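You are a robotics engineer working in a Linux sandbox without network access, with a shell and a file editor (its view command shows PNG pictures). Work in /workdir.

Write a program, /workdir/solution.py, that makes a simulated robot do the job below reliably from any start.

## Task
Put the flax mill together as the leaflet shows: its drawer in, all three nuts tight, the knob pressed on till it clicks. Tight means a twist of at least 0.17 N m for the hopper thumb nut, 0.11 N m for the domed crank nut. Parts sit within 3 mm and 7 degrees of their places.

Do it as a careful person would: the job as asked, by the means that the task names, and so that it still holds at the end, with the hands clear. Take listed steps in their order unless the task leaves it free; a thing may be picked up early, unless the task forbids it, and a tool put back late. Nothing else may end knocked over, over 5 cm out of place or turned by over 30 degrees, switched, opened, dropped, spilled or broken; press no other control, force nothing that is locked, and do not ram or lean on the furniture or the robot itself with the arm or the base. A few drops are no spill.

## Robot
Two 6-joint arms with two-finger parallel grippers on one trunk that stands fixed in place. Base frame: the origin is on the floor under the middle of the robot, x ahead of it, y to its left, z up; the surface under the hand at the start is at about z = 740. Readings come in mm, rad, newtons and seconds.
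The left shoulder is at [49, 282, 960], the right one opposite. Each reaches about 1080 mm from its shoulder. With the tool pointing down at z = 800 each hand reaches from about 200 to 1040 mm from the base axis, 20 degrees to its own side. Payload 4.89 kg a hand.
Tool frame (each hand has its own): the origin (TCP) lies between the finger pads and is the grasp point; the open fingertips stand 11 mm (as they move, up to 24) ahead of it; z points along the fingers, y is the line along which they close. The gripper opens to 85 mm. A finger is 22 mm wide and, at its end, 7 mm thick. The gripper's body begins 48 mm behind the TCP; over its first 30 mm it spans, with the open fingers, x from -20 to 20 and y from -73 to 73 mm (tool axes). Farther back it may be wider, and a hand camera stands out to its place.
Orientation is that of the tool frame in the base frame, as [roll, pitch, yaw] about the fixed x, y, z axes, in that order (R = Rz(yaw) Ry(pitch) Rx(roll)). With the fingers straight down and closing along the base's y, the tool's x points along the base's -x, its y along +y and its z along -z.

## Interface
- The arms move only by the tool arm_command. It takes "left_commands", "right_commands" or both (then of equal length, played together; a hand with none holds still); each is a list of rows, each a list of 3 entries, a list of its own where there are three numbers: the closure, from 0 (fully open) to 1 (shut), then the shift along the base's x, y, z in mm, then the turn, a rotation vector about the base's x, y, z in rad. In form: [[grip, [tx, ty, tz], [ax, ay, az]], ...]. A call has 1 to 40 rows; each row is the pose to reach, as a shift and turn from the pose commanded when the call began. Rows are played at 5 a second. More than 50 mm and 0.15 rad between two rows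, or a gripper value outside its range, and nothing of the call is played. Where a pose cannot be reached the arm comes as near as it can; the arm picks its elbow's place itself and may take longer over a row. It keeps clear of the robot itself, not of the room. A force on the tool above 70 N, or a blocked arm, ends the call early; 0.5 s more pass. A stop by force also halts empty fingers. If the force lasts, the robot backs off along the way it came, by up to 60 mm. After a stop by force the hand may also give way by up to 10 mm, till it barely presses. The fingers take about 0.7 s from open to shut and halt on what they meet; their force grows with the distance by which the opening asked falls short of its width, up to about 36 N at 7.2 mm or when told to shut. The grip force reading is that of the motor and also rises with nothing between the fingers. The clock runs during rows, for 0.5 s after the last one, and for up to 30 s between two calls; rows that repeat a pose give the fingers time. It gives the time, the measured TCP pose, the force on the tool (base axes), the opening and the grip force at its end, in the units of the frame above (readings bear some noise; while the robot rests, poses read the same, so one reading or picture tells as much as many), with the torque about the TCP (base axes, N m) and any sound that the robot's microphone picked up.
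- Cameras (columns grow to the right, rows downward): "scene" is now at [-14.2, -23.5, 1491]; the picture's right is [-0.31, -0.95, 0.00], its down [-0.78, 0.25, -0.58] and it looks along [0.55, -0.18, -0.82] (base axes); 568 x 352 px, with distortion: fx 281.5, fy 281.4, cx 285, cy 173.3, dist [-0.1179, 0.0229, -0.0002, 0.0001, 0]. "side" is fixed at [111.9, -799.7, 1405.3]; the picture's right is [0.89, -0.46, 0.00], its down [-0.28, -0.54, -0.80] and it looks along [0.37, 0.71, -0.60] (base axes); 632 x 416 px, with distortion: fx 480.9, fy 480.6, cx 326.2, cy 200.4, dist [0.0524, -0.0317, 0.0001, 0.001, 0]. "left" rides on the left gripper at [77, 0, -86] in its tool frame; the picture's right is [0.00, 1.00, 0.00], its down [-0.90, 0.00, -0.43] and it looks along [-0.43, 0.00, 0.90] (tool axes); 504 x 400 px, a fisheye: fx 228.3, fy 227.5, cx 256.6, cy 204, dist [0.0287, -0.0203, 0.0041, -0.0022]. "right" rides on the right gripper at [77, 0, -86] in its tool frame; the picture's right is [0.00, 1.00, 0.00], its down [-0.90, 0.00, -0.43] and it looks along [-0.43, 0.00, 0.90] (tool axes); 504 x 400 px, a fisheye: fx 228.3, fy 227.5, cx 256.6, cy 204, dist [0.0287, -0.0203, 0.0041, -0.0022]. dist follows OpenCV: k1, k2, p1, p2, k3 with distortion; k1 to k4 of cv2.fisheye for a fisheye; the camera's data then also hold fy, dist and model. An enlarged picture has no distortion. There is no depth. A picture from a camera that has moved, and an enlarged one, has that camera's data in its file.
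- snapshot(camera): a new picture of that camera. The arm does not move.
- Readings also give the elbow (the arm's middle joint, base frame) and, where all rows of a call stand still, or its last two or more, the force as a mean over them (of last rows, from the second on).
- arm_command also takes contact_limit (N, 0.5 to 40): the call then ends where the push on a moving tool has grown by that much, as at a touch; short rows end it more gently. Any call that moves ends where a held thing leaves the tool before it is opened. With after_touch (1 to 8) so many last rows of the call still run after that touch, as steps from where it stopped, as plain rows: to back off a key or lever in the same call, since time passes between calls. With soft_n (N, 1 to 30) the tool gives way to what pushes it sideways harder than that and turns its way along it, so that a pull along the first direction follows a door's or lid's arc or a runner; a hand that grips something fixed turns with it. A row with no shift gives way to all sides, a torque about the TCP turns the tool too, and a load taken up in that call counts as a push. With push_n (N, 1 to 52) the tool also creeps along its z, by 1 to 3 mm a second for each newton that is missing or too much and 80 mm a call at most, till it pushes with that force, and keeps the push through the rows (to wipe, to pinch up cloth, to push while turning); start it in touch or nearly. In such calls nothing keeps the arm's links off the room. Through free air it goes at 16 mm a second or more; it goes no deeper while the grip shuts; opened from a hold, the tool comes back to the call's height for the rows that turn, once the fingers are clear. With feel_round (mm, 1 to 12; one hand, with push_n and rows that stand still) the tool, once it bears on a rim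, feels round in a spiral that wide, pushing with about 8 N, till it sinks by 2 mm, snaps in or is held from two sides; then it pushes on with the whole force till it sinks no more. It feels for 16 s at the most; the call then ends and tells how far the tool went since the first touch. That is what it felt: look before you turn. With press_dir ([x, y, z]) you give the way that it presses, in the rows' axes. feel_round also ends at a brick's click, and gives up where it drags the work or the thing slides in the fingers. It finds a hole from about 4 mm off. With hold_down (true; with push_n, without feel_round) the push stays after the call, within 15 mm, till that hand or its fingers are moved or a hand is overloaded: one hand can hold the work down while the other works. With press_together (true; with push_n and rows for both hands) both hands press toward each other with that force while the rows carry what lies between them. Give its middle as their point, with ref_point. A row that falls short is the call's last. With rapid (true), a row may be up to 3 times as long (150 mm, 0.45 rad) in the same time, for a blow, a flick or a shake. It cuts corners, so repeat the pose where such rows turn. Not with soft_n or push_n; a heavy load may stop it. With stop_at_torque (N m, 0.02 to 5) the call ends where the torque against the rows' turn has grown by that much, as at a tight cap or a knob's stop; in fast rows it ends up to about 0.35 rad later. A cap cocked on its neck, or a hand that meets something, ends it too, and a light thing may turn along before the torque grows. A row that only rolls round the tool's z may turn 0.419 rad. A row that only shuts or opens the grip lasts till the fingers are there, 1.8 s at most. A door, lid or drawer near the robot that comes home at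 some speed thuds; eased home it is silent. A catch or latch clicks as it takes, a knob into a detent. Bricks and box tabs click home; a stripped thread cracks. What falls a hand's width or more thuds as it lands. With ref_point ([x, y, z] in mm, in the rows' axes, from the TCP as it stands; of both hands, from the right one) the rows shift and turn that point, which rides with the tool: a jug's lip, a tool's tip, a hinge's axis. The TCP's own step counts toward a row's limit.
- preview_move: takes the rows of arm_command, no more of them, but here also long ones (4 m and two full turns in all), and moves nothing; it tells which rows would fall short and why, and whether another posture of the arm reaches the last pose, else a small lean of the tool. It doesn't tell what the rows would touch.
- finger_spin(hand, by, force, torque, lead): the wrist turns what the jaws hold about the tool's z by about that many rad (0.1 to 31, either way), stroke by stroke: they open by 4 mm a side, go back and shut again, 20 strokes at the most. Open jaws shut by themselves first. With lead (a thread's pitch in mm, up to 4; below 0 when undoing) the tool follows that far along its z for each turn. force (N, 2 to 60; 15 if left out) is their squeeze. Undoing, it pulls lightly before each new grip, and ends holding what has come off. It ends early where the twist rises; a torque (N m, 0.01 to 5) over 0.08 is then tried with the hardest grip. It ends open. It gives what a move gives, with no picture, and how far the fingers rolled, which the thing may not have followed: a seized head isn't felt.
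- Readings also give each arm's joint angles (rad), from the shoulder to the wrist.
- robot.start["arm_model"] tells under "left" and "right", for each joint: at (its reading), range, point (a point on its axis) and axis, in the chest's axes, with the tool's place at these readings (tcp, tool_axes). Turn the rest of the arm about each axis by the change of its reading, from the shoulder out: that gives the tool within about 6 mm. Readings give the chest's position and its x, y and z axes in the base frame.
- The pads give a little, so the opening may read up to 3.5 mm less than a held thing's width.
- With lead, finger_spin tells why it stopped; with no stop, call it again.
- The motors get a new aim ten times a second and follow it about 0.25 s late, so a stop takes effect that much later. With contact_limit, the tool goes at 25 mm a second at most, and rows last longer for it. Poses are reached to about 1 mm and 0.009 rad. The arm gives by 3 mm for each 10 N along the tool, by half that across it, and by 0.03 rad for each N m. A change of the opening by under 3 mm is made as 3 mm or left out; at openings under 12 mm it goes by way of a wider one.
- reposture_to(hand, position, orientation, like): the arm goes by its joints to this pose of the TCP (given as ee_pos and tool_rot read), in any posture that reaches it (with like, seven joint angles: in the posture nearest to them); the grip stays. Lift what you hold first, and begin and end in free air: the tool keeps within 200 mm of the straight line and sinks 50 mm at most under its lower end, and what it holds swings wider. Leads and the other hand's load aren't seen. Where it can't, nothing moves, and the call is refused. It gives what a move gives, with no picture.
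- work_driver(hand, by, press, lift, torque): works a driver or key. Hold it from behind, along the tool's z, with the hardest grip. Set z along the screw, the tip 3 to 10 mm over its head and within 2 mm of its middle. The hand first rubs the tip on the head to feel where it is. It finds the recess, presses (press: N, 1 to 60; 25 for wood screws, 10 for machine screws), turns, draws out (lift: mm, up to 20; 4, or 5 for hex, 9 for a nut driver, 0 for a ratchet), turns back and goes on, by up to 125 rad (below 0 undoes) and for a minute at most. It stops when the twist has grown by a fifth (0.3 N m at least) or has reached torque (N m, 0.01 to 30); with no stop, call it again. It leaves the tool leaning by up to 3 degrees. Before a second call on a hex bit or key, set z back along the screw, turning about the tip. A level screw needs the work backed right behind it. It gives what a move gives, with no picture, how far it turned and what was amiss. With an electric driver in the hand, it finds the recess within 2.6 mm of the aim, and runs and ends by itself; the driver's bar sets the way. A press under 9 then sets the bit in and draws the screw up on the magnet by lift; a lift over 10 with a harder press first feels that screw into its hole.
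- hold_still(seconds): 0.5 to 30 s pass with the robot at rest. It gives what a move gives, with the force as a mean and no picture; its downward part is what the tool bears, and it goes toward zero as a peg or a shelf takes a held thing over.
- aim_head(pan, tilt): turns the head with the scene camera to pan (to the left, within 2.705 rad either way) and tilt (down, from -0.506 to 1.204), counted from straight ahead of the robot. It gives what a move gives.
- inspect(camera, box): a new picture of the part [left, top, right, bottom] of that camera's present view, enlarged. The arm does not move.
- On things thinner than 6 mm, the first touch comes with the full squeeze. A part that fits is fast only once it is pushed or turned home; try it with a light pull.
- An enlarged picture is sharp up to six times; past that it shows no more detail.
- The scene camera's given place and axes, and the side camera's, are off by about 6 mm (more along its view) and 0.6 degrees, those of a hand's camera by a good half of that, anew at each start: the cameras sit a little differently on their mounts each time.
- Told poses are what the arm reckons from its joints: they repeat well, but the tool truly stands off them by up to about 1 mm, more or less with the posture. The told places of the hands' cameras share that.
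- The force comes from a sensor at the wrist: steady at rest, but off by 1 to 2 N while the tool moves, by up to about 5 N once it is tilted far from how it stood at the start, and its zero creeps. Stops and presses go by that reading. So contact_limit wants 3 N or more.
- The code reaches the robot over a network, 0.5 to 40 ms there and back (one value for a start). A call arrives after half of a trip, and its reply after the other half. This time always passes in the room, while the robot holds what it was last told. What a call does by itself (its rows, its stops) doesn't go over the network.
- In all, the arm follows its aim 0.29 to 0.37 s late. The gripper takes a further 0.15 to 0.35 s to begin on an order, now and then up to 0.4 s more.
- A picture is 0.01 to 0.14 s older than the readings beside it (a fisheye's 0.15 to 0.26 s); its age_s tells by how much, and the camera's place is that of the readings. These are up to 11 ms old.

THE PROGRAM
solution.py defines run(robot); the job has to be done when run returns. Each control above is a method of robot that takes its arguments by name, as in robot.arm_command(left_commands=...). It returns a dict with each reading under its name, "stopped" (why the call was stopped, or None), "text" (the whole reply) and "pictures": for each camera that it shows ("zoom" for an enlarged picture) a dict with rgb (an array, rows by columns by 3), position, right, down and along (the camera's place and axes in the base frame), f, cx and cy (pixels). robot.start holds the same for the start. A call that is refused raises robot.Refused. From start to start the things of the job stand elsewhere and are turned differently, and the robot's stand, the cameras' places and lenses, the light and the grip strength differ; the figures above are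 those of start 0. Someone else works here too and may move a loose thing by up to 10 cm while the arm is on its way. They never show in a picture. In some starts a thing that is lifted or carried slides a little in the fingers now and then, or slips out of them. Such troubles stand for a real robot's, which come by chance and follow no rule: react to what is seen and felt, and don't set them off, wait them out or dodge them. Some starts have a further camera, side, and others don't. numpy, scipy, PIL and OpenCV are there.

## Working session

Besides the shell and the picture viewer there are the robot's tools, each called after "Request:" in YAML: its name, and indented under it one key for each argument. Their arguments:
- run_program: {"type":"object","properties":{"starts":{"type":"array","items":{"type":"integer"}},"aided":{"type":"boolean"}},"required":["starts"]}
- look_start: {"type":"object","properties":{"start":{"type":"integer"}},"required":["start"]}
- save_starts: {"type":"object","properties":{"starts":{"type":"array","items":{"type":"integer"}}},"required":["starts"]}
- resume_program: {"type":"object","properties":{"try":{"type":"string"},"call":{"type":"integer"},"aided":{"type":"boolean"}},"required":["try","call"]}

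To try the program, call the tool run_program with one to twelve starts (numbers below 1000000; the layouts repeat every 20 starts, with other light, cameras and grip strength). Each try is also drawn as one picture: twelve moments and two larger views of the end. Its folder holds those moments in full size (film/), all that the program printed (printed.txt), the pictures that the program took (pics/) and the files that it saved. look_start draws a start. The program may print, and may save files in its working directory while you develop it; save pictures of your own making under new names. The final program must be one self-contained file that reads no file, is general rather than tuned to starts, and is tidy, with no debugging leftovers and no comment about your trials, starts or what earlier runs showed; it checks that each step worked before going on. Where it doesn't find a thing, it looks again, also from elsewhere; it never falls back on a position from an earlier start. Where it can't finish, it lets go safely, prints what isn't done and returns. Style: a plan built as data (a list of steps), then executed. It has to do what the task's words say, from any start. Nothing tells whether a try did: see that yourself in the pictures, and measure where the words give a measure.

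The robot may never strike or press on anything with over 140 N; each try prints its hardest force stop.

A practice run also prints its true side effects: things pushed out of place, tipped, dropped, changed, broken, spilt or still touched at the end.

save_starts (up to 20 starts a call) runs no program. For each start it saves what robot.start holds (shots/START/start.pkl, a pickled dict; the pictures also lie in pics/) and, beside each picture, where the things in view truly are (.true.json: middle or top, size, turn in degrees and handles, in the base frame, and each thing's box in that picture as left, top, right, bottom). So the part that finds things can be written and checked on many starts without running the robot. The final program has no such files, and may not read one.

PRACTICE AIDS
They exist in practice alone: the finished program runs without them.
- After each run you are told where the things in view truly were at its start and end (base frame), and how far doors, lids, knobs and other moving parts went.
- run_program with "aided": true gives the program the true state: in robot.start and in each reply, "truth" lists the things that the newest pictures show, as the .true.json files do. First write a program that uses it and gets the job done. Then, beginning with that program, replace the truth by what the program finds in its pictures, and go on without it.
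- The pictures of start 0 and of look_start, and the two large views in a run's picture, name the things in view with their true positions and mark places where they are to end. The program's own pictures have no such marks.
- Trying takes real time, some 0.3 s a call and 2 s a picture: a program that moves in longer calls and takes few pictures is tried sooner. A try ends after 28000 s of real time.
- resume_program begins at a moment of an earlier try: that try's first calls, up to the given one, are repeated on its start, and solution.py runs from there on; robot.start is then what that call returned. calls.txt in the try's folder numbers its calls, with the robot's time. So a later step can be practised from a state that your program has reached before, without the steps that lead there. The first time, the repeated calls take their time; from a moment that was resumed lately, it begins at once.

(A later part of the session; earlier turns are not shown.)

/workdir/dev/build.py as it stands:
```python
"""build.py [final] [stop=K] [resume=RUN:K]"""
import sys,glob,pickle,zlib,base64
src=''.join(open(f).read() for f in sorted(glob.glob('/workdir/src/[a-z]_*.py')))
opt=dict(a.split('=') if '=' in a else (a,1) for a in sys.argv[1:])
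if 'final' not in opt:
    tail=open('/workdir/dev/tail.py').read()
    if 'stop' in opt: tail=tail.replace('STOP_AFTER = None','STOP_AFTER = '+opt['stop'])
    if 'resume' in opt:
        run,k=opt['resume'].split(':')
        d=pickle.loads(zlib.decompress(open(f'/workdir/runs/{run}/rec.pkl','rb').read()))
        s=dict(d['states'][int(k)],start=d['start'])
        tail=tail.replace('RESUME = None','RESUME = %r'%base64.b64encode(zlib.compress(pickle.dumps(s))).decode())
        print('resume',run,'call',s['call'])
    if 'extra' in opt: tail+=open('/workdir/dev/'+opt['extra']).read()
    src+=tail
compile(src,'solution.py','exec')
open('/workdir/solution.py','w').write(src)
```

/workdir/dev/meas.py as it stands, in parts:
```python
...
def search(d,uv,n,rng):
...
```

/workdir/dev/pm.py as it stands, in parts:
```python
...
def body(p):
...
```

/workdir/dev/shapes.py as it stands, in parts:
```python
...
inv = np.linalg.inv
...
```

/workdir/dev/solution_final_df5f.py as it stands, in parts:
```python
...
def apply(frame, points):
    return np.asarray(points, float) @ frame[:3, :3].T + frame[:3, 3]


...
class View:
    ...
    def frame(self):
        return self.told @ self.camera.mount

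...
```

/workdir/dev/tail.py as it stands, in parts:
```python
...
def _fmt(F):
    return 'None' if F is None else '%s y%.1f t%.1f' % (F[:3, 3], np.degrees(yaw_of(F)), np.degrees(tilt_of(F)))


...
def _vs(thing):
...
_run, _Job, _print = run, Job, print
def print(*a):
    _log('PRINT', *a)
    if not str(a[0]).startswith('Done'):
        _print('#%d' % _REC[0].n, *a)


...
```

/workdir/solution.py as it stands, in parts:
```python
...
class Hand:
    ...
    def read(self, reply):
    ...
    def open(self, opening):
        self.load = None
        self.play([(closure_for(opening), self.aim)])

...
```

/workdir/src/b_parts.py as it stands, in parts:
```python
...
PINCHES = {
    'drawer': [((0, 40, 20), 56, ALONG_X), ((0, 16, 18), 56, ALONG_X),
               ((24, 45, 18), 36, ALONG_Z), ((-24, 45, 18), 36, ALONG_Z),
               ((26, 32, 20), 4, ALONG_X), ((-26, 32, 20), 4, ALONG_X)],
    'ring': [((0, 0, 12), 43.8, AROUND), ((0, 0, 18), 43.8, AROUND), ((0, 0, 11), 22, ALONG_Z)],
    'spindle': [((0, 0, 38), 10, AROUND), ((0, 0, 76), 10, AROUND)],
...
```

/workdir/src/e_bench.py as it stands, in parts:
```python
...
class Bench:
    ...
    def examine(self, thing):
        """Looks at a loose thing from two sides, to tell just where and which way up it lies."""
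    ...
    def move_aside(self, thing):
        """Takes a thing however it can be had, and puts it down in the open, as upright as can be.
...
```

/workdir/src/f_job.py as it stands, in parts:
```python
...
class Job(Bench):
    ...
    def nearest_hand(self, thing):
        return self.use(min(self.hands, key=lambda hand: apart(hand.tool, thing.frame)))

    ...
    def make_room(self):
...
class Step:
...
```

```bash
cd /workdir && cat src/d_hand.py && ls runs | tail -5 && ls runs/$(ls runs | tail -1) | head
```

```text
# ---------------------------------------------------------------- a hand

class Trouble(Exception):
    """Something went wrong that another attempt may mend."""


def rotation_between(start, end):
    return Rotation.from_matrix(end[:3, :3] @ start[:3, :3].T).as_rotvec()


def between(start, end, share):
    rot = turn(*share * rotation_between(start, end)) @ start
    return pose(start[:3, 3] + share * (end - start)[:3, 3], rot=rot[:3, :3])


def closure_for(opening):
    return 1 - np.clip(opening, 0, 85) / 85


def gripper(tool, opening):
    """The (shape, pose) pairs of the fingers and the wrist."""
    return [(fingers(round(opening)), tool), (WRIST, tool)]


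def lowest(bodies):
    return min(apply(frame, shape.points)[:, 2].min() for shape, frame in bodies)


def wrist_point(tool):
    return apply(tool, [0, 0, -242])


class Hand:
    """One arm. Its tool is the pose that it reads, its aim the pose that it was last told.

    Its load's pose is kept in the tool's frame as the hold, and in the camera's as pictured."""

    ROW_SHIFT, ROW_TURN, ROW_ROLL, ROWS = 48.0, 0.145, 0.41, 40
    WRIST_RANGE, WRIST_OFFSET, WRIST_LINK, LOWER_ARM, UPPER_ARM = 2.95, 134.0, 100.0, 391.0, 423.0
    NEAREST, NEAREST_TO_OTHER, REACH = 268.0, 340.0, 860.0
    GIVE = 0.1  # mm for each newton, where the hand yields to a push from the side

    def __init__(self, robot, side):
        self.robot, self.side, self.sign = robot, side, 1 if side == 'left' else -1
        self.base = np.array(robot.start['arm_model'][side]['point'][0][:2], float)
        self.shoulder = np.r_[self.base, robot.start['chest position'][2]]
        self.lens = robot.start['pictures'][side]
        self.camera = Camera()
        self.load, self.hold, self.load_width, self.closure = None, None, 0.0, 0.0
        self.pictured, self.pictured_score, self.heard = None, 0.0, ''
        self.read(robot.start)
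        self.aim, self.tare = self.tool, self.force

    def read(self, reply):
        def reading(name):
            return np.array(reply[f'{self.side}_{name}'], float)

        self.tool = pose(reading('ee_pos'), rot=Rotation.from_euler('xyz', reading('tool_rot')).as_matrix())
        self.opening, self.force, self.torque = float(reading('opening')), reading('ft_force'), reading('torque')
        self.stopped = reply['stopped']
        self.heard += str(reply.get('heard') or '')

    def strain(self, place):
        """How awkward it is to have the wrist over a place; over REACH if too far, too high or too near a shoulder."""
        own, other = norm(place[:2] - self.base), norm(place[:2] - self.base * [1, -1])
        stretch = max(place[2] - self.shoulder[2], 180) ** 2 / 1500 - 22
        return max(own + stretch, self.REACH + 6 * max(self.NEAREST - own, self.NEAREST_TO_OTHER - other))

    def covers(self, *places, spare=0):
        return max(map(self.strain, places)) <= self.REACH - spare

    def heading(self, tool):
        """The bearing of the plane in which the arm stands for a pose."""
        x, y = wrist_point(tool)[:2] - self.base
        return np.arctan2(y, x) + self.sign * np.arcsin(min(self.WRIST_OFFSET / np.hypot(x, y), 1))

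    def wrist(self, tool):
        """How far the last joint stands from the middle of its range, anticlockwise from above."""
        x, y, _ = np.cross(turn(z=self.heading(tool))[:3, 1], tool[:3, 2]) @ tool[:3, :3]
        return np.arctan2(y, x)

    def can_turn_to(self, tool):
        return abs(self.wrist(tool)) < self.WRIST_RANGE

    def can_work_at(self, tool):
        return self.can_turn_to(tool) and self.covers(wrist_point(tool))

    def limbs(self, tool, opening):
        """The (shape, pose) pairs of the fingers, the wrist and the forearm for a tool pose."""
        plane = turn(z=self.heading(tool))
        link = self.WRIST_LINK * unit(np.cross(plane[:3, 1], tool[:3, 2]))
        joint = wrist_point(tool) + link + self.sign * self.WRIST_OFFSET * plane[:3, 1]
        ray, a, b = self.shoulder - joint, self.LOWER_ARM, self.UPPER_ARM
        bend = np.arccos(min((ray @ ray + a * a - b * b) / (2 * norm(ray) * a), 1))
        forearm = shift(*joint) @ plane @ turn(y=np.arcsin(unit(ray)[2]) + bend) @ turn(x=pi * (self.sign < 0))
        return gripper(tool, opening) + [(FOREARM, forearm)]

    def carrying(self, tool):
        return [(self.load.shape, tool @ self.hold)] if self.load else []

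    def bodies(self, tool):
        return self.limbs(tool, self.opening) + self.carrying(tool)

    def hiders(self, tool, with_load=True):
        """What of the hand and its load stands in its camera's view."""
        return gripper(tool, self.opening)[:1] + self.carrying(tool) * with_load

    def lifted(self, tool, height):
        """A pose raised, if need be, till all of the hand and its load is over a height."""
        return shift(z=max(0, height - lowest(self.bodies(tool)))) @ tool

    def way(self, start, end):
        """Poses a row apart along a straight line, the wrist turning within its range."""
        swing = self.wrist(end) - self.wrist(start) + wrap(self.heading(end) - self.heading(start))
        swing += wrap(yaw_of(end) - yaw_of(start) - swing)
        unswung = turn_about(end, -swing)
        angle = abs(swing) + norm(rotation_between(start, unswung))
        n = int(max(norm((end - start)[:3, 3]) / self.ROW_SHIFT, angle / self.ROW_TURN)) + 1
        return [turn_about(between(start, unswung, share), share * swing) for share in np.arange(1, n + 1) / n]

    def commands(self, rows):
        """Rows as the robot takes them, their turns running on past a half turn without a jump."""
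        commands, last = [], np.zeros(3)
        for closure, tool in rows:
            short = rotation_between(self.aim, tool)
            last = min(short, short - 2 * pi * unit(short), key=lambda v: norm(v - last))
            commands.append([float(closure), (tool - self.aim)[:3, 3].tolist(), last.tolist()])
        return {f'{self.side}_commands': commands}

    def reaches(self, *poses):
        """Whether the arm could go through the poses; it does not move."""
        ways = [self.way(start, end) for start, end in zip([self.aim, *poses], poses)]
        rows = [(self.closure, tool) for way in ways for tool in way[::-4][::-1]]
        return 'short' not in self.robot.preview_move(**self.commands(rows))['text']

    def play(self, rows, **options):
        """Plays (closure, pose) rows until they end or are stopped; tells whether they were stopped."""
        for k in range(0, len(rows), self.ROWS):
            batch = rows[k:k + self.ROWS]
            self.read(self.robot.arm_command(**self.commands(batch), **options))
            self.closure, goal = batch[-1]
            if self.stopped or 'push_n' in options:
                self.aim = self.tool
                break
            in_touch = norm(self.force) > 5
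            astray = norm((goal - self.tool)[:3, 3]) > 4 + 0.3 * norm(self.force)
            self.aim = between(goal, self.tool, 1 if astray else 0 if in_touch else 0.3)
        if self.load:
            self.load.frame = self.tool @ self.hold
        return bool(self.stopped)

    def is_at(self, tool):
        return norm((tool - self.tool)[:3, 3]) < 4 and norm(rotation_between(self.tool, tool)) < 0.05

    def move(self, *poses, opening=None, rest=0, **options):
        """Goes through the poses; tells whether a limit among the options stopped the hand."""
        if not self.reaches(*poses):
            raise Trouble(f'the way is out of the {self.side} arm\'s reach')
        path = []
        for start, end in zip([self.aim, *poses], poses):
            path += path[-1:] * 2 + self.way(start, end)
        closure = self.closure if opening is None else closure_for(opening)
        stopped = self.play([(closure, tool) for tool in path + path[-1:] * rest], **options)
        if not (options or stopped or self.is_at(poses[-1])):
            stopped = self.play([(closure, tool) for tool in self.way(self.aim, poses[-1])])
        if self.load and self.opening < self.load_width - 3:
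            lost, self.load = self.load, None
            if not lost.fitted:
                lost.lose()
            raise Trouble(f'the {lost.kind} has left the fingers')
        if not options and (stopped or not self.is_at(poses[-1])):
            raise Trouble(f'the {self.side} hand did not get there: {self.stopped or "out of reach"}')
        return stopped

    def rise(self, height, **options):
        return self.move(shift(z=height) @ self.aim, **options)

    def feels_caught(self, force):
        """Lifts the load slowly, too little to draw it off a pin; tells whether that takes more than a force."""
        rows = [(self.closure, shift(z=min(z, 10)) @ self.aim) for z in range(1, 19)]
        return self.play(rows, contact_limit=force + 3.5) or (self.tare - self.force)[2] > force

    def open(self, opening):
        self.load = None
        self.play([(closure_for(opening), self.aim)])

    def pictures(self, boxes, with_load=True):
        shots = [self.robot.inspect(camera=self.side, box=[int(b) for b in box])['pictures']['zoom'] for box in boxes]
        return View(self.camera, shots, self.hiders(self.tool, with_load))

    def look(self, centre, radius, with_load=True):
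        """An enlarged view of what lies within a radius of a point."""
        x, y, z = apply(inv(self.tool @ LENS @ self.camera.mount), centre)
        f, size = self.lens['f'], np.array(self.lens['rgb'].shape[1::-1])
        half = np.clip(f * np.arctan(radius / norm([x, y, z])), 42, 150)
        pixel = f * np.arctan2(np.hypot(x, y), z) * unit(np.array([x, y])) + [self.lens['cx'], self.lens['cy']]
        pixel = np.clip(pixel, half, size - half)
        return self.pictures([np.r_[pixel - half, pixel + half]], with_load)
055_start5
055_start6
055_start7
055_start8
055_start9
calls.txt
film
film.png
mock.txt
pics
printed.txt
solution.py
```

```bash
cd /workdir && cat > dev/x_slide.py <<'EOF'


_HOME0 = []


def force_pinch(job):
    PINCHES['drawer'] = PINCHES['drawer'][-2:]
    job.move_aside(job.drawer)
    hand = job.nearest_hand(job.drawer)
    job.examine(job.drawer)
    _print('PINCH', _vs(job.drawer))


def force_slide(job):
    if not _HOME0:
        _HOME0.append(job.body.frame)
    handy = Job.is_handy

    def is_handy(self, frame, spare):
        x, y, _ = apply(inv(_HOME0[0]), frame[:3, 3])
        return abs(x) > (55 if spare else 40) and abs(y) > (25 if spare else 10) and handy(self, frame, spare)
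    Job.is_handy = is_handy
    berth = job.berth()
    _print('BERTH', _fmt(job.body.frame), '->', _fmt(berth))
    job.make_room()
    _print('SLID', _vs(job.body))
    Job.is_handy = handy


PLAN = PLAN[:1] + [Step('force pinch', force_pinch), Step('force slide', force_slide)] + PLAN[1:3]
EOF
python3 dev/build.py extra=x_slide.py
```

```text
(no output)
```

Request:
run_program:
  starts: [2,5,9]
  aided: true

```text
start 2: the program ran to its end; ended at 264 s after 187 calls; force stops 0; side effects: none; picture: runs/056_start2/film.png
truly, at the start (base frame, mm): mill body middle [542.0, -43.0, 789.0], turned -101.0 degrees; burr ring middle [342.0, 68.0, 751.0], turned 4.0 degrees; burr spindle middle [323.0, 243.0, 792.0], turned -47.0 degrees; mill hopper middle [558.0, 248.0, 766.0], turned 116.0 degrees; flanged bush middle [370.0, -117.0, 751.0], turned 85.0 degrees; hopper cover middle [592.0, -298.0, 744.0], turned -55.0 degrees; spacer collar middle [416.0, 120.0, 745.0], turned 174.0 degrees; mill crank middle [333.0, -293.0, 752.0], turned 96.0 degrees; meal drawer middle [403.0, 237.0, 761.0], turned 179.0 degrees; hopper thumb nut middle [391.0, -234.0, 747.0], turned 118.0 degrees; hopper thumb nut middle [382.0, -393.0, 747.0], turned 95.0 degrees; domed crank nut middle [361.0, -38.0, 749.0], turned -177.0 degrees; crank knob middle [407.0, -2.0, 756.0], turned -78.0 degrees; leaflet middle [767.0, -179.0, 873.0], turned -93.0 degrees
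truly, at the end (base frame, mm): mill body middle [524.0, 20.0, 789.0], turned -100.0 degrees; burr ring middle [380.0, 200.0, 751.0], turned 45.0 degrees; burr spindle middle [323.0, 243.0, 792.0], turned -47.0 degrees; mill hopper middle [558.0, 248.0, 766.0], turned 116.0 degrees; flanged bush middle [370.0, -117.0, 751.0], turned 85.0 degrees; hopper cover middle [592.0, -298.0, 744.0], turned -55.0 degrees; spacer collar middle [416.0, 120.0, 745.0], turned 174.0 degrees; mill crank middle [333.0, -293.0, 752.0], turned 96.0 degrees; meal drawer middle [504.0, 23.0, 773.0], turned -100.0 degrees; hopper thumb nut middle [391.0, -234.0, 747.0], turned 118.0 degrees; hopper thumb nut middle [382.0, -393.0, 747.0], turned 95.0 degrees; domed crank nut middle [361.0, -38.0, 749.0], turned -177.0 degrees; crank knob middle [400.0, -160.0, 756.0], turned -122.0 degrees; leaflet middle [767.0, -179.0, 873.0], turned -93.0 degrees
PINCH drawer [400.2 352.1 740. ] y-179.9 t0.0 ERR [-0.8  0.1  0. ] y0.1 tt0
BERTH [541.2 -42.2 740. ] y-100.4 t0.0 -> [522.6  22.2 740. ] y-100.4 t0.0
SLID body [523.5  20.1 740. ] y-100.2 t0.0 ERR [-0.5  0.1 -0. ] y-0.2 tt0
last step 4 calls 187 clock 263.6 MB 234

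start 5: the program ran to its end; ended at 320 s after 241 calls; force stops 0; side effects: none; picture: runs/056_start5/film.png
truly, at the start (base frame, mm): mill body middle [323.0, -27.0, 789.0], turned 155.0 degrees; burr ring middle [247.0, 317.0, 751.0], turned -12.0 degrees; burr spindle middle [406.0, 326.0, 792.0], turned 88.0 degrees; mill hopper middle [501.0, 284.0, 766.0], turned 87.0 degrees; flanged bush middle [242.0, -311.0, 751.0], turned 17.0 degrees; hopper cover middle [390.0, -228.0, 744.0], turned -29.0 degrees; spacer collar middle [453.0, 80.0, 745.0], turned 9.0 degrees; mill crank middle [473.0, -32.0, 752.0], turned 61.0 degrees; meal drawer middle [282.0, 169.0, 761.0], turned -171.0 degrees; hopper thumb nut middle [289.0, -271.0, 747.0], turned 104.0 degrees; hopper thumb nut middle [550.0, -196.0, 747.0], turned -49.0 degrees; domed crank nut middle [550.0, -72.0, 749.0], turned -52.0 degrees; crank knob middle [455.0, -139.0, 756.0], turned 135.0 degrees; leaflet middle [723.0, 121.0, 873.0], turned -99.0 degrees
truly, at the end (base frame, mm): mill body middle [388.0, -26.0, 789.0], turned 155.0 degrees; burr ring middle [247.0, 317.0, 751.0], turned -12.0 degrees; burr spindle middle [406.0, 326.0, 792.0], turned 88.0 degrees; mill hopper middle [501.0, 284.0, 766.0], turned 87.0 degrees; flanged bush middle [242.0, -311.0, 751.0], turned 17.0 degrees; hopper cover middle [390.0, -228.0, 744.0], turned -29.0 degrees; spacer collar middle [300.0, 140.0, 745.0], turned 51.0 degrees; mill crank middle [640.0, -160.0, 752.0], turned -45.0 degrees; meal drawer middle [397.0, -8.0, 773.0], turned 155.0 degrees; hopper thumb nut middle [289.0, -271.0, 747.0], turned 104.0 degrees; hopper thumb nut middle [550.0, -196.0, 747.0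], turned -49.0 degrees; domed crank nut middle [550.0, -72.0, 749.0], turned -52.0 degrees; crank knob middle [455.0, -139.0, 756.0], turned 135.0 degrees; leaflet middle [723.0, 121.0, 873.0], turned -99.0 degrees
PINCH drawer [339.1 271.8 740. ] y-179.9 t0.0 ERR [-0.9 -0.2 -0. ] y0.1 tt0
BERTH [323.5 -27.1 740. ] y155.1 t0.0 -> [390.5 -25.1 740. ] y155.1 t0.0
#122 Trying to force slide: the fingers did not close on the collar.
BERTH [323.5 -27.1 740. ] y155.1 t0.0 -> [390.5 -25.1 740. ] y155.1 t0.0
SLID body [389.1 -25.5 740. ] y155.3 t0.0 ERR [ 0.1 -0.5  0. ] y0.3 tt0
last step 4 calls 241 clock 319.8 MB 269

start 9: the program ran to its end; ended at 232 s after 161 calls; force stops 0; side effects: none; picture: runs/056_start9/film.png
truly, at the start (base frame, mm): mill body middle [707.0, -12.0, 789.0], turned -88.0 degrees; burr ring middle [762.0, 185.0, 751.0], turned -82.0 degrees; burr spindle middle [576.0, -246.0, 792.0], turned -12.0 degrees; mill hopper middle [773.0, 323.0, 766.0], turned -159.0 degrees; flanged bush middle [581.0, -138.0, 751.0], turned 132.0 degrees; hopper cover middle [590.0, 57.0, 744.0], turned 29.0 degrees; spacer collar middle [790.0, -206.0, 745.0], turned 95.0 degrees; mill crank middle [512.0, -329.0, 752.0], turned 147.0 degrees; meal drawer middle [581.0, 224.0, 761.0], turned -43.0 degrees; hopper thumb nut middle [627.0, -346.0, 747.0], turned -7.0 degrees; hopper thumb nut middle [501.0, 114.0, 747.0], turned 74.0 degrees; domed crank nut middle [589.0, -296.0, 749.0], turned -56.0 degrees; crank knob middle [803.0, 25.0, 756.0], turned 169.0 degrees
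truly, at the end (base frame, mm): mill body middle [675.0, 45.0, 789.0], turned -87.0 degrees; burr ring middle [762.0, 185.0, 751.0], turned -82.0 degrees; burr spindle middle [576.0, -246.0, 792.0], turned -12.0 degrees; mill hopper middle [773.0, 323.0, 766.0], turned -159.0 degrees; flanged bush middle [581.0, -138.0, 751.0], turned 132.0 degrees; hopper cover middle [680.0, 200.0, 744.0], turned 165.0 degrees; spacer collar middle [790.0, -206.0, 745.0], turned 95.0 degrees; mill crank middle [512.0, -329.0, 752.0], turned 147.0 degrees; meal drawer middle [656.0, 44.0, 773.0], turned -87.0 degrees; hopper thumb nut middle [627.0, -346.0, 747.0], turned -7.0 degrees; hopper thumb nut middle [501.0, 114.0, 747.0], turned 74.0 degrees; domed crank nut middle [589.0, -296.0, 749.0], turned -56.0 degrees; crank knob middle [803.0, 25.0, 756.0], turned 169.0 degrees; leaflet middle [967.0, 12.0, 873.0], turned -92.0 degrees
PINCH drawer [579.5 188.2 740. ] y-0.5 t0.0 ERR [-0.5 -0.8  0. ] y-0.5 tt0
BERTH [706.2 -11.3 740. ] y-87.6 t0.0 -> [673.7  47.4 740. ] y-87.6 t0.0
SLID body [674.4  44.9 740. ] y-87.4 t0.0 ERR [-0.6 -0.1 -0. ] y-0.4 tt0
last step 4 calls 161 clock 232.4 MB 234
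```

```bash
cd /workdir && grep -n "" runs/056_start5/log.txt | sed -n '/force slide/,$p' | head -60 | cut -c1-260
```

```text
104:STEP 2 force slide
105:#84 t130 force_slide>make_room>move_aside>examine>park>travel L8 [ 399.7  499.9 1089.9] y0 o85.2 F[ 0.2 -0.2 -0.4] T[0.04 0.02 0.  ] 
106:#86 t133 force_slide>make_room>move_aside>examine>travel R13 [471.8 -33.3 897.6] y60 o85.2 F[-0.1 -0.6  1.2] T[ 0.11 -0.01 -0.01] 
107:#87 t133 force_slide>make_room>move_aside>examine PIC r [198, 115, 320, 238]
108:#89 t138 force_slide>make_room>move_aside>examine>travel R21 [472.3 -34.1 898.1] y-90 o85.2 F[-0.2 -0.6  0.3] T[ 0.1  -0.02  0.  ] 
109:#90 t138 force_slide>make_room>move_aside>examine PIC r [198, 115, 320, 238]
110:   = examine [0.39, 0.3, 0.28, 0.21] crank [454.9 -64.  740. ] y60.0 t0.0 ERR [-1.  -1.1 -0. ] y-1.0 tt0
111:#92 t144 force_slide>make_room>move_aside>open R1 [472.3 -34.1 898.1] y-90 o26.1 F[ 0.1 -0.6  0.3] T[0.11 0.02 0.  ] 
112:#94 t147 force_slide>make_room>move_aside>travel R14 [490.9  -1.1 795.1] y-30 o26.1 F[ 0.4 -0.2  0.8] T[0.04 0.07 0.  ] 
113:#96 t150 force_slide>make_room>move_aside>grab R8 [491.1  -2.2 779.4] y-30 o26.1 F[-0.4 -0.5  0.8] T[ 0.11 -0.06 -0.01] contact=5 
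114:#97 t151 force_slide>make_room>move_aside>grab>open R1 [491.1  -2.2 779.4] y-30 o6.9 F[-0.2 -0.2  0.7] T[ 0.09 -0.03 -0.01] 
115:#98 t152 force_slide>make_room>move_aside>grab>open R1 [491.1  -2.2 779.4] y-30 o6.9 F[-0.4 -0.2  0.6] T[ 0.09 -0.05  0.  ] 
116:#101 t158 force_slide>make_room>move_aside>put_down>travel R28 [ 665.8 -186.   794.9] y-135 o6.9 F[ 0.3 -0.6 -0.1] T[0.05 0.05 0.01] 
117:#103 t160 force_slide>make_room>move_aside>put_down R1 [ 665.4 -186.   779.2] y-135 o6.9 F[ 0.3 -0.3  0.8] T[ 0.02 -0.01  0.  ] contact=4 STOP 1 (right): TOUCH
118:#104 t162 force_slide>make_room>move_aside>put_down>release>open R1 [ 665.4 -186.   779.2] y-135 o20.7 F[ 0.1 -0.5  0.5] T[0.1  0.03 0.01] 
119:#106 t163 force_slide>make_room>move_aside>put_down>come_up>travel R3 [ 665.3 -185.7  901.4] y-135 o20.7 F[ 0.6 -0.7 -0.5] T[ 0.12  0.11 -0.02] 
120:#108 t167 force_slide>make_room>move_aside>examine>park>travel R17 [ 399.3 -499.8 1090.6] y0 o20.7 F[ 0.5 -0.1  0.4] T[0.06 0.11 0.  ] 
121:#110 t170 force_slide>make_room>move_aside>examine>travel L12 [452.6  78.8 897.8] y-60 o85.2 F[ 0.2 -0.2 -0.3] T[0.04 0.03 0.01] 
122:#111 t170 force_slide>make_room>move_aside>examine PIC l [217, 131, 301, 215]
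123:#113 t175 force_slide>make_room>move_aside>examine>travel L21 [453.7  79.6 897.9] y90 o85.2 F[ 0.2  0.2 -0.2] T[-0.01  0.03  0.02] 
124:#114 t175 force_slide>make_room>move_aside>examine PIC l [216, 131, 300, 215]
125:   = examine [0.41, 0.41, 0.36, 0.36] collar [452.7  79.1 740. ] y0.0 t0.0 ERR [-0.3 -0.9 -0. ] y0.0 tt0
126:#116 t178 force_slide>make_room>move_aside>open L1 [453.7  79.6 897.8] y90 o40.5 F[0.1 0.2 0. ] T[-0.01  0.02  0.02] 
127:#118 t182 force_slide>make_room>move_aside>travel L18 [452.9  79.6 780.8] y0 o40.5 F[0.2 0.  0.3] T[0.02 0.03 0.01] 
128:#120 t184 force_slide>make_room>move_aside>grab L8 [452.8  79.4 766.6] y0 o40.5 F[-0.2 -0.3  0.2] T[ 0.04 -0.02  0.02] contact=5 
129:#121 t186 force_slide>make_room>move_aside>grab>open L1 [452.8  79.4 766.7] y-0 o18.3 F[-0.1  0.1  0.2] T[-0.02 -0.01  0.02] 
130:#122 t187 force_slide>make_room>move_aside>grab>open L1 [452.8  79.4 766.6] y-0 o40.5 F[ 0.1 -0.1  0.2] T[0.01 0.02 0.02] 
131:PRINT Trying to force slide: the fingers did not close on the collar.
132:#124 t192 start_afresh>let_go L3 [452.6  79.7 884.6] y-0 o40.5 F[-0.2  0.2 -0.3] T[-0.02 -0.04 -0.01] contact=30 
133:#126 t193 start_afresh>let_go>come_up>travel L1 [452.5  78.6 884.2] y-0 o40.5 F[0.2 0.2 0. ] T[-0.02  0.03 -0.01] 
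134:#128 t194 start_afresh>let_go R1 [ 400.  -499.6 1090.2] y0 o20.7 F[ 0.4 -0.4  0.3] T[ 0.08  0.08 -0.01] contact=30 
135:#130 t195 start_afresh>let_go>come_up>travel R1 [ 400.  -499.6 1090.2] y0 o20.7 F[ 0.5 -0.5  0.5] T[ 0.1   0.09 -0.02] 
136:#132 t198 start_afresh>overlook L13 [ 519.9  240.1 1189.7] y0 o85.2 F[ 0.  -0.1  0. ] T[0.02 0.   0.  ] 
137:#134 t201 start_afresh>overlook R13 [ 520.1 -239.8 1189.5] y0 o85.2 F[ 0.1 -0.7  0.7] T[0.11 0.   0.  ] 
138:#135 t201 start_afresh>overlook PIC l [126, 0, 266, 140]
139:#136 t201 start_afresh>overlook PIC l [126, 120, 266, 260]
140:#137 t201 start_afresh>overlook PIC l [246, 0, 386, 140]
141:#138 t201 start_afresh>overlook PIC l [246, 120, 386, 260]
142:#139 t201 start_afresh>overlook PIC r [126, 0, 266, 140]
143:#140 t201 start_afresh>overlook PIC r [126, 120, 266, 260]
144:#141 t201 start_afresh>overlook PIC r [246, 0, 386, 140]
145:#142 t201 start_afresh>overlook PIC r [246, 120, 386, 260]
146:#144 t204 start_afresh>overlook R9 [ 660.6 -150.2 1190. ] y0 o85.2 F[ 0.  -0.2  0.2] T[ 0.04 -0.01  0.01] 
147:#146 t207 start_afresh>overlook L9 [ 660.1  150.  1190. ] y0 o85.2 F[0.  0.3 0.1] T[-0.03  0.    0.02] 
148:#147 t207 start_afresh>overlook PIC l [126, 0, 266, 140]
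149:#148 t207 start_afresh>overlook PIC l [126, 120, 266, 260]
150:#149 t207 start_afresh>overlook PIC l [246, 0, 386, 140]
151:#150 t207 start_afresh>overlook PIC l [246, 120, 386, 260]
152:#151 t207 start_afresh>overlook PIC r [126, 0, 266, 140]
153:#152 t207 start_afresh>overlook PIC r [126, 120, 266, 260]
154:#153 t207 start_afresh>overlook PIC r [246, 0, 386, 140]
155:#154 t207 start_afresh>overlook PIC r [246, 120, 386, 260]
156:   = find_mill True MB 217
157:   = look_round 
158:        leaflet [628.7 135.2 740. ] y-8.9 t0.0 ERR [ 1.  -0.9  0. ] y0.1 tt0
159:        body [323.5 -27.1 740. ] y155.1 t0.0 ERR [ 0.5 -0.1  0. ] y0.1 tt0
160:        drawer [339.1 271.8 740. ] y-179.9 t0.0 ERR [-0.9 -0.2 -0. ] y0.1 tt0
161:        hopper [500.3 284.5 740. ] y87.5 t0.0 ERR [-0.7  0.5  0. ] y0.5 tt0
162:        cover [ 390.3 -227.8  740. ] y-0.0 t0.0 ERR [0.3 0.2 0. ] y0.0 tt0
163:        crank [ 615.2 -135.   740. ] y-45.2 t0.0 ERR [0.2 0.1 0. ] y-0.2 tt0
```

```bash
cd /workdir && python3 dev/build.py final && awk 'length>120' solution.py; python3 - <<'EOF'
import ast,re,collections
src=open('/workdir/solution.py').read()
tree=ast.parse(src)
names=collections.Counter(re.findall(r'[A-Za-z_][A-Za-z_0-9]*',src))
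defs=[]
for n in ast.walk(tree):
    if isinstance(n,(ast.FunctionDef,ast.ClassDef)): defs.append(n.name)
    elif isinstance(n,ast.Name) and isinstance(n.ctx,ast.Store): defs.append(n.id)
    elif isinstance(n,ast.alias): defs.append(n.asname or n.name)
    elif isinstance(n,ast.Attribute) and isinstance(n.ctx,ast.Store): defs.append(n.attr)
    elif isinstance(n,ast.arg): defs.append(n.arg)
print('once:',sorted({d for d in defs if names[d]<2}))
print([l for l in src.split('\n') if re.search(r'open\(.*[\'"]|pickle|truth|start \d|trial',l)])
EOF
md5sum solution.py; wc -l solution.py; cp solution.py dev/solution_final_$(md5sum solution.py | cut -c1-4).py; rm -rf src_v11; cp -r src src_v11; sed -n 1,40p solution.py
```

```text
once: []
[]
a8a774d9272a0de3b40252c2ce4169c8  solution.py
2173 solution.py
"""Puts the flax mill together as its leaflet shows.

Every part has a model made of simple solids. The models are matched to the edges in the hand
cameras' pictures, and they also tell what a hand would touch. Lengths are in mm, angles in rad.
"""
from contextlib import suppress
from copy import copy
from dataclasses import dataclass
from functools import lru_cache, partial
from itertools import islice, product, takewhile

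import cv2
import numpy as np
from numpy import pi
from numpy.linalg import inv, norm
from scipy.optimize import linear_sum_assignment
from scipy.spatial.transform import Rotation

TABLE = 740.0


# ---------------------------------------------------------------- poses

def pose(xyz=(0, 0, 0), yaw=0.0, rot=None):
    """A 4 x 4 pose from a place and either a turn about z or a rotation matrix."""
    out = np.eye(4)
    c, s = np.cos(yaw), np.sin(yaw)
    out[:3, :3] = [[c, -s, 0], [s, c, 0], [0, 0, 1]] if rot is None else rot
    out[:3, 3] = xyz
    return out


def shift(x=0.0, y=0.0, z=0.0):
    return pose([x, y, z])


def turn(x=0.0, y=0.0, z=0.0):
    return pose(rot=Rotation.from_rotvec([x, y, z]).as_matrix())
```

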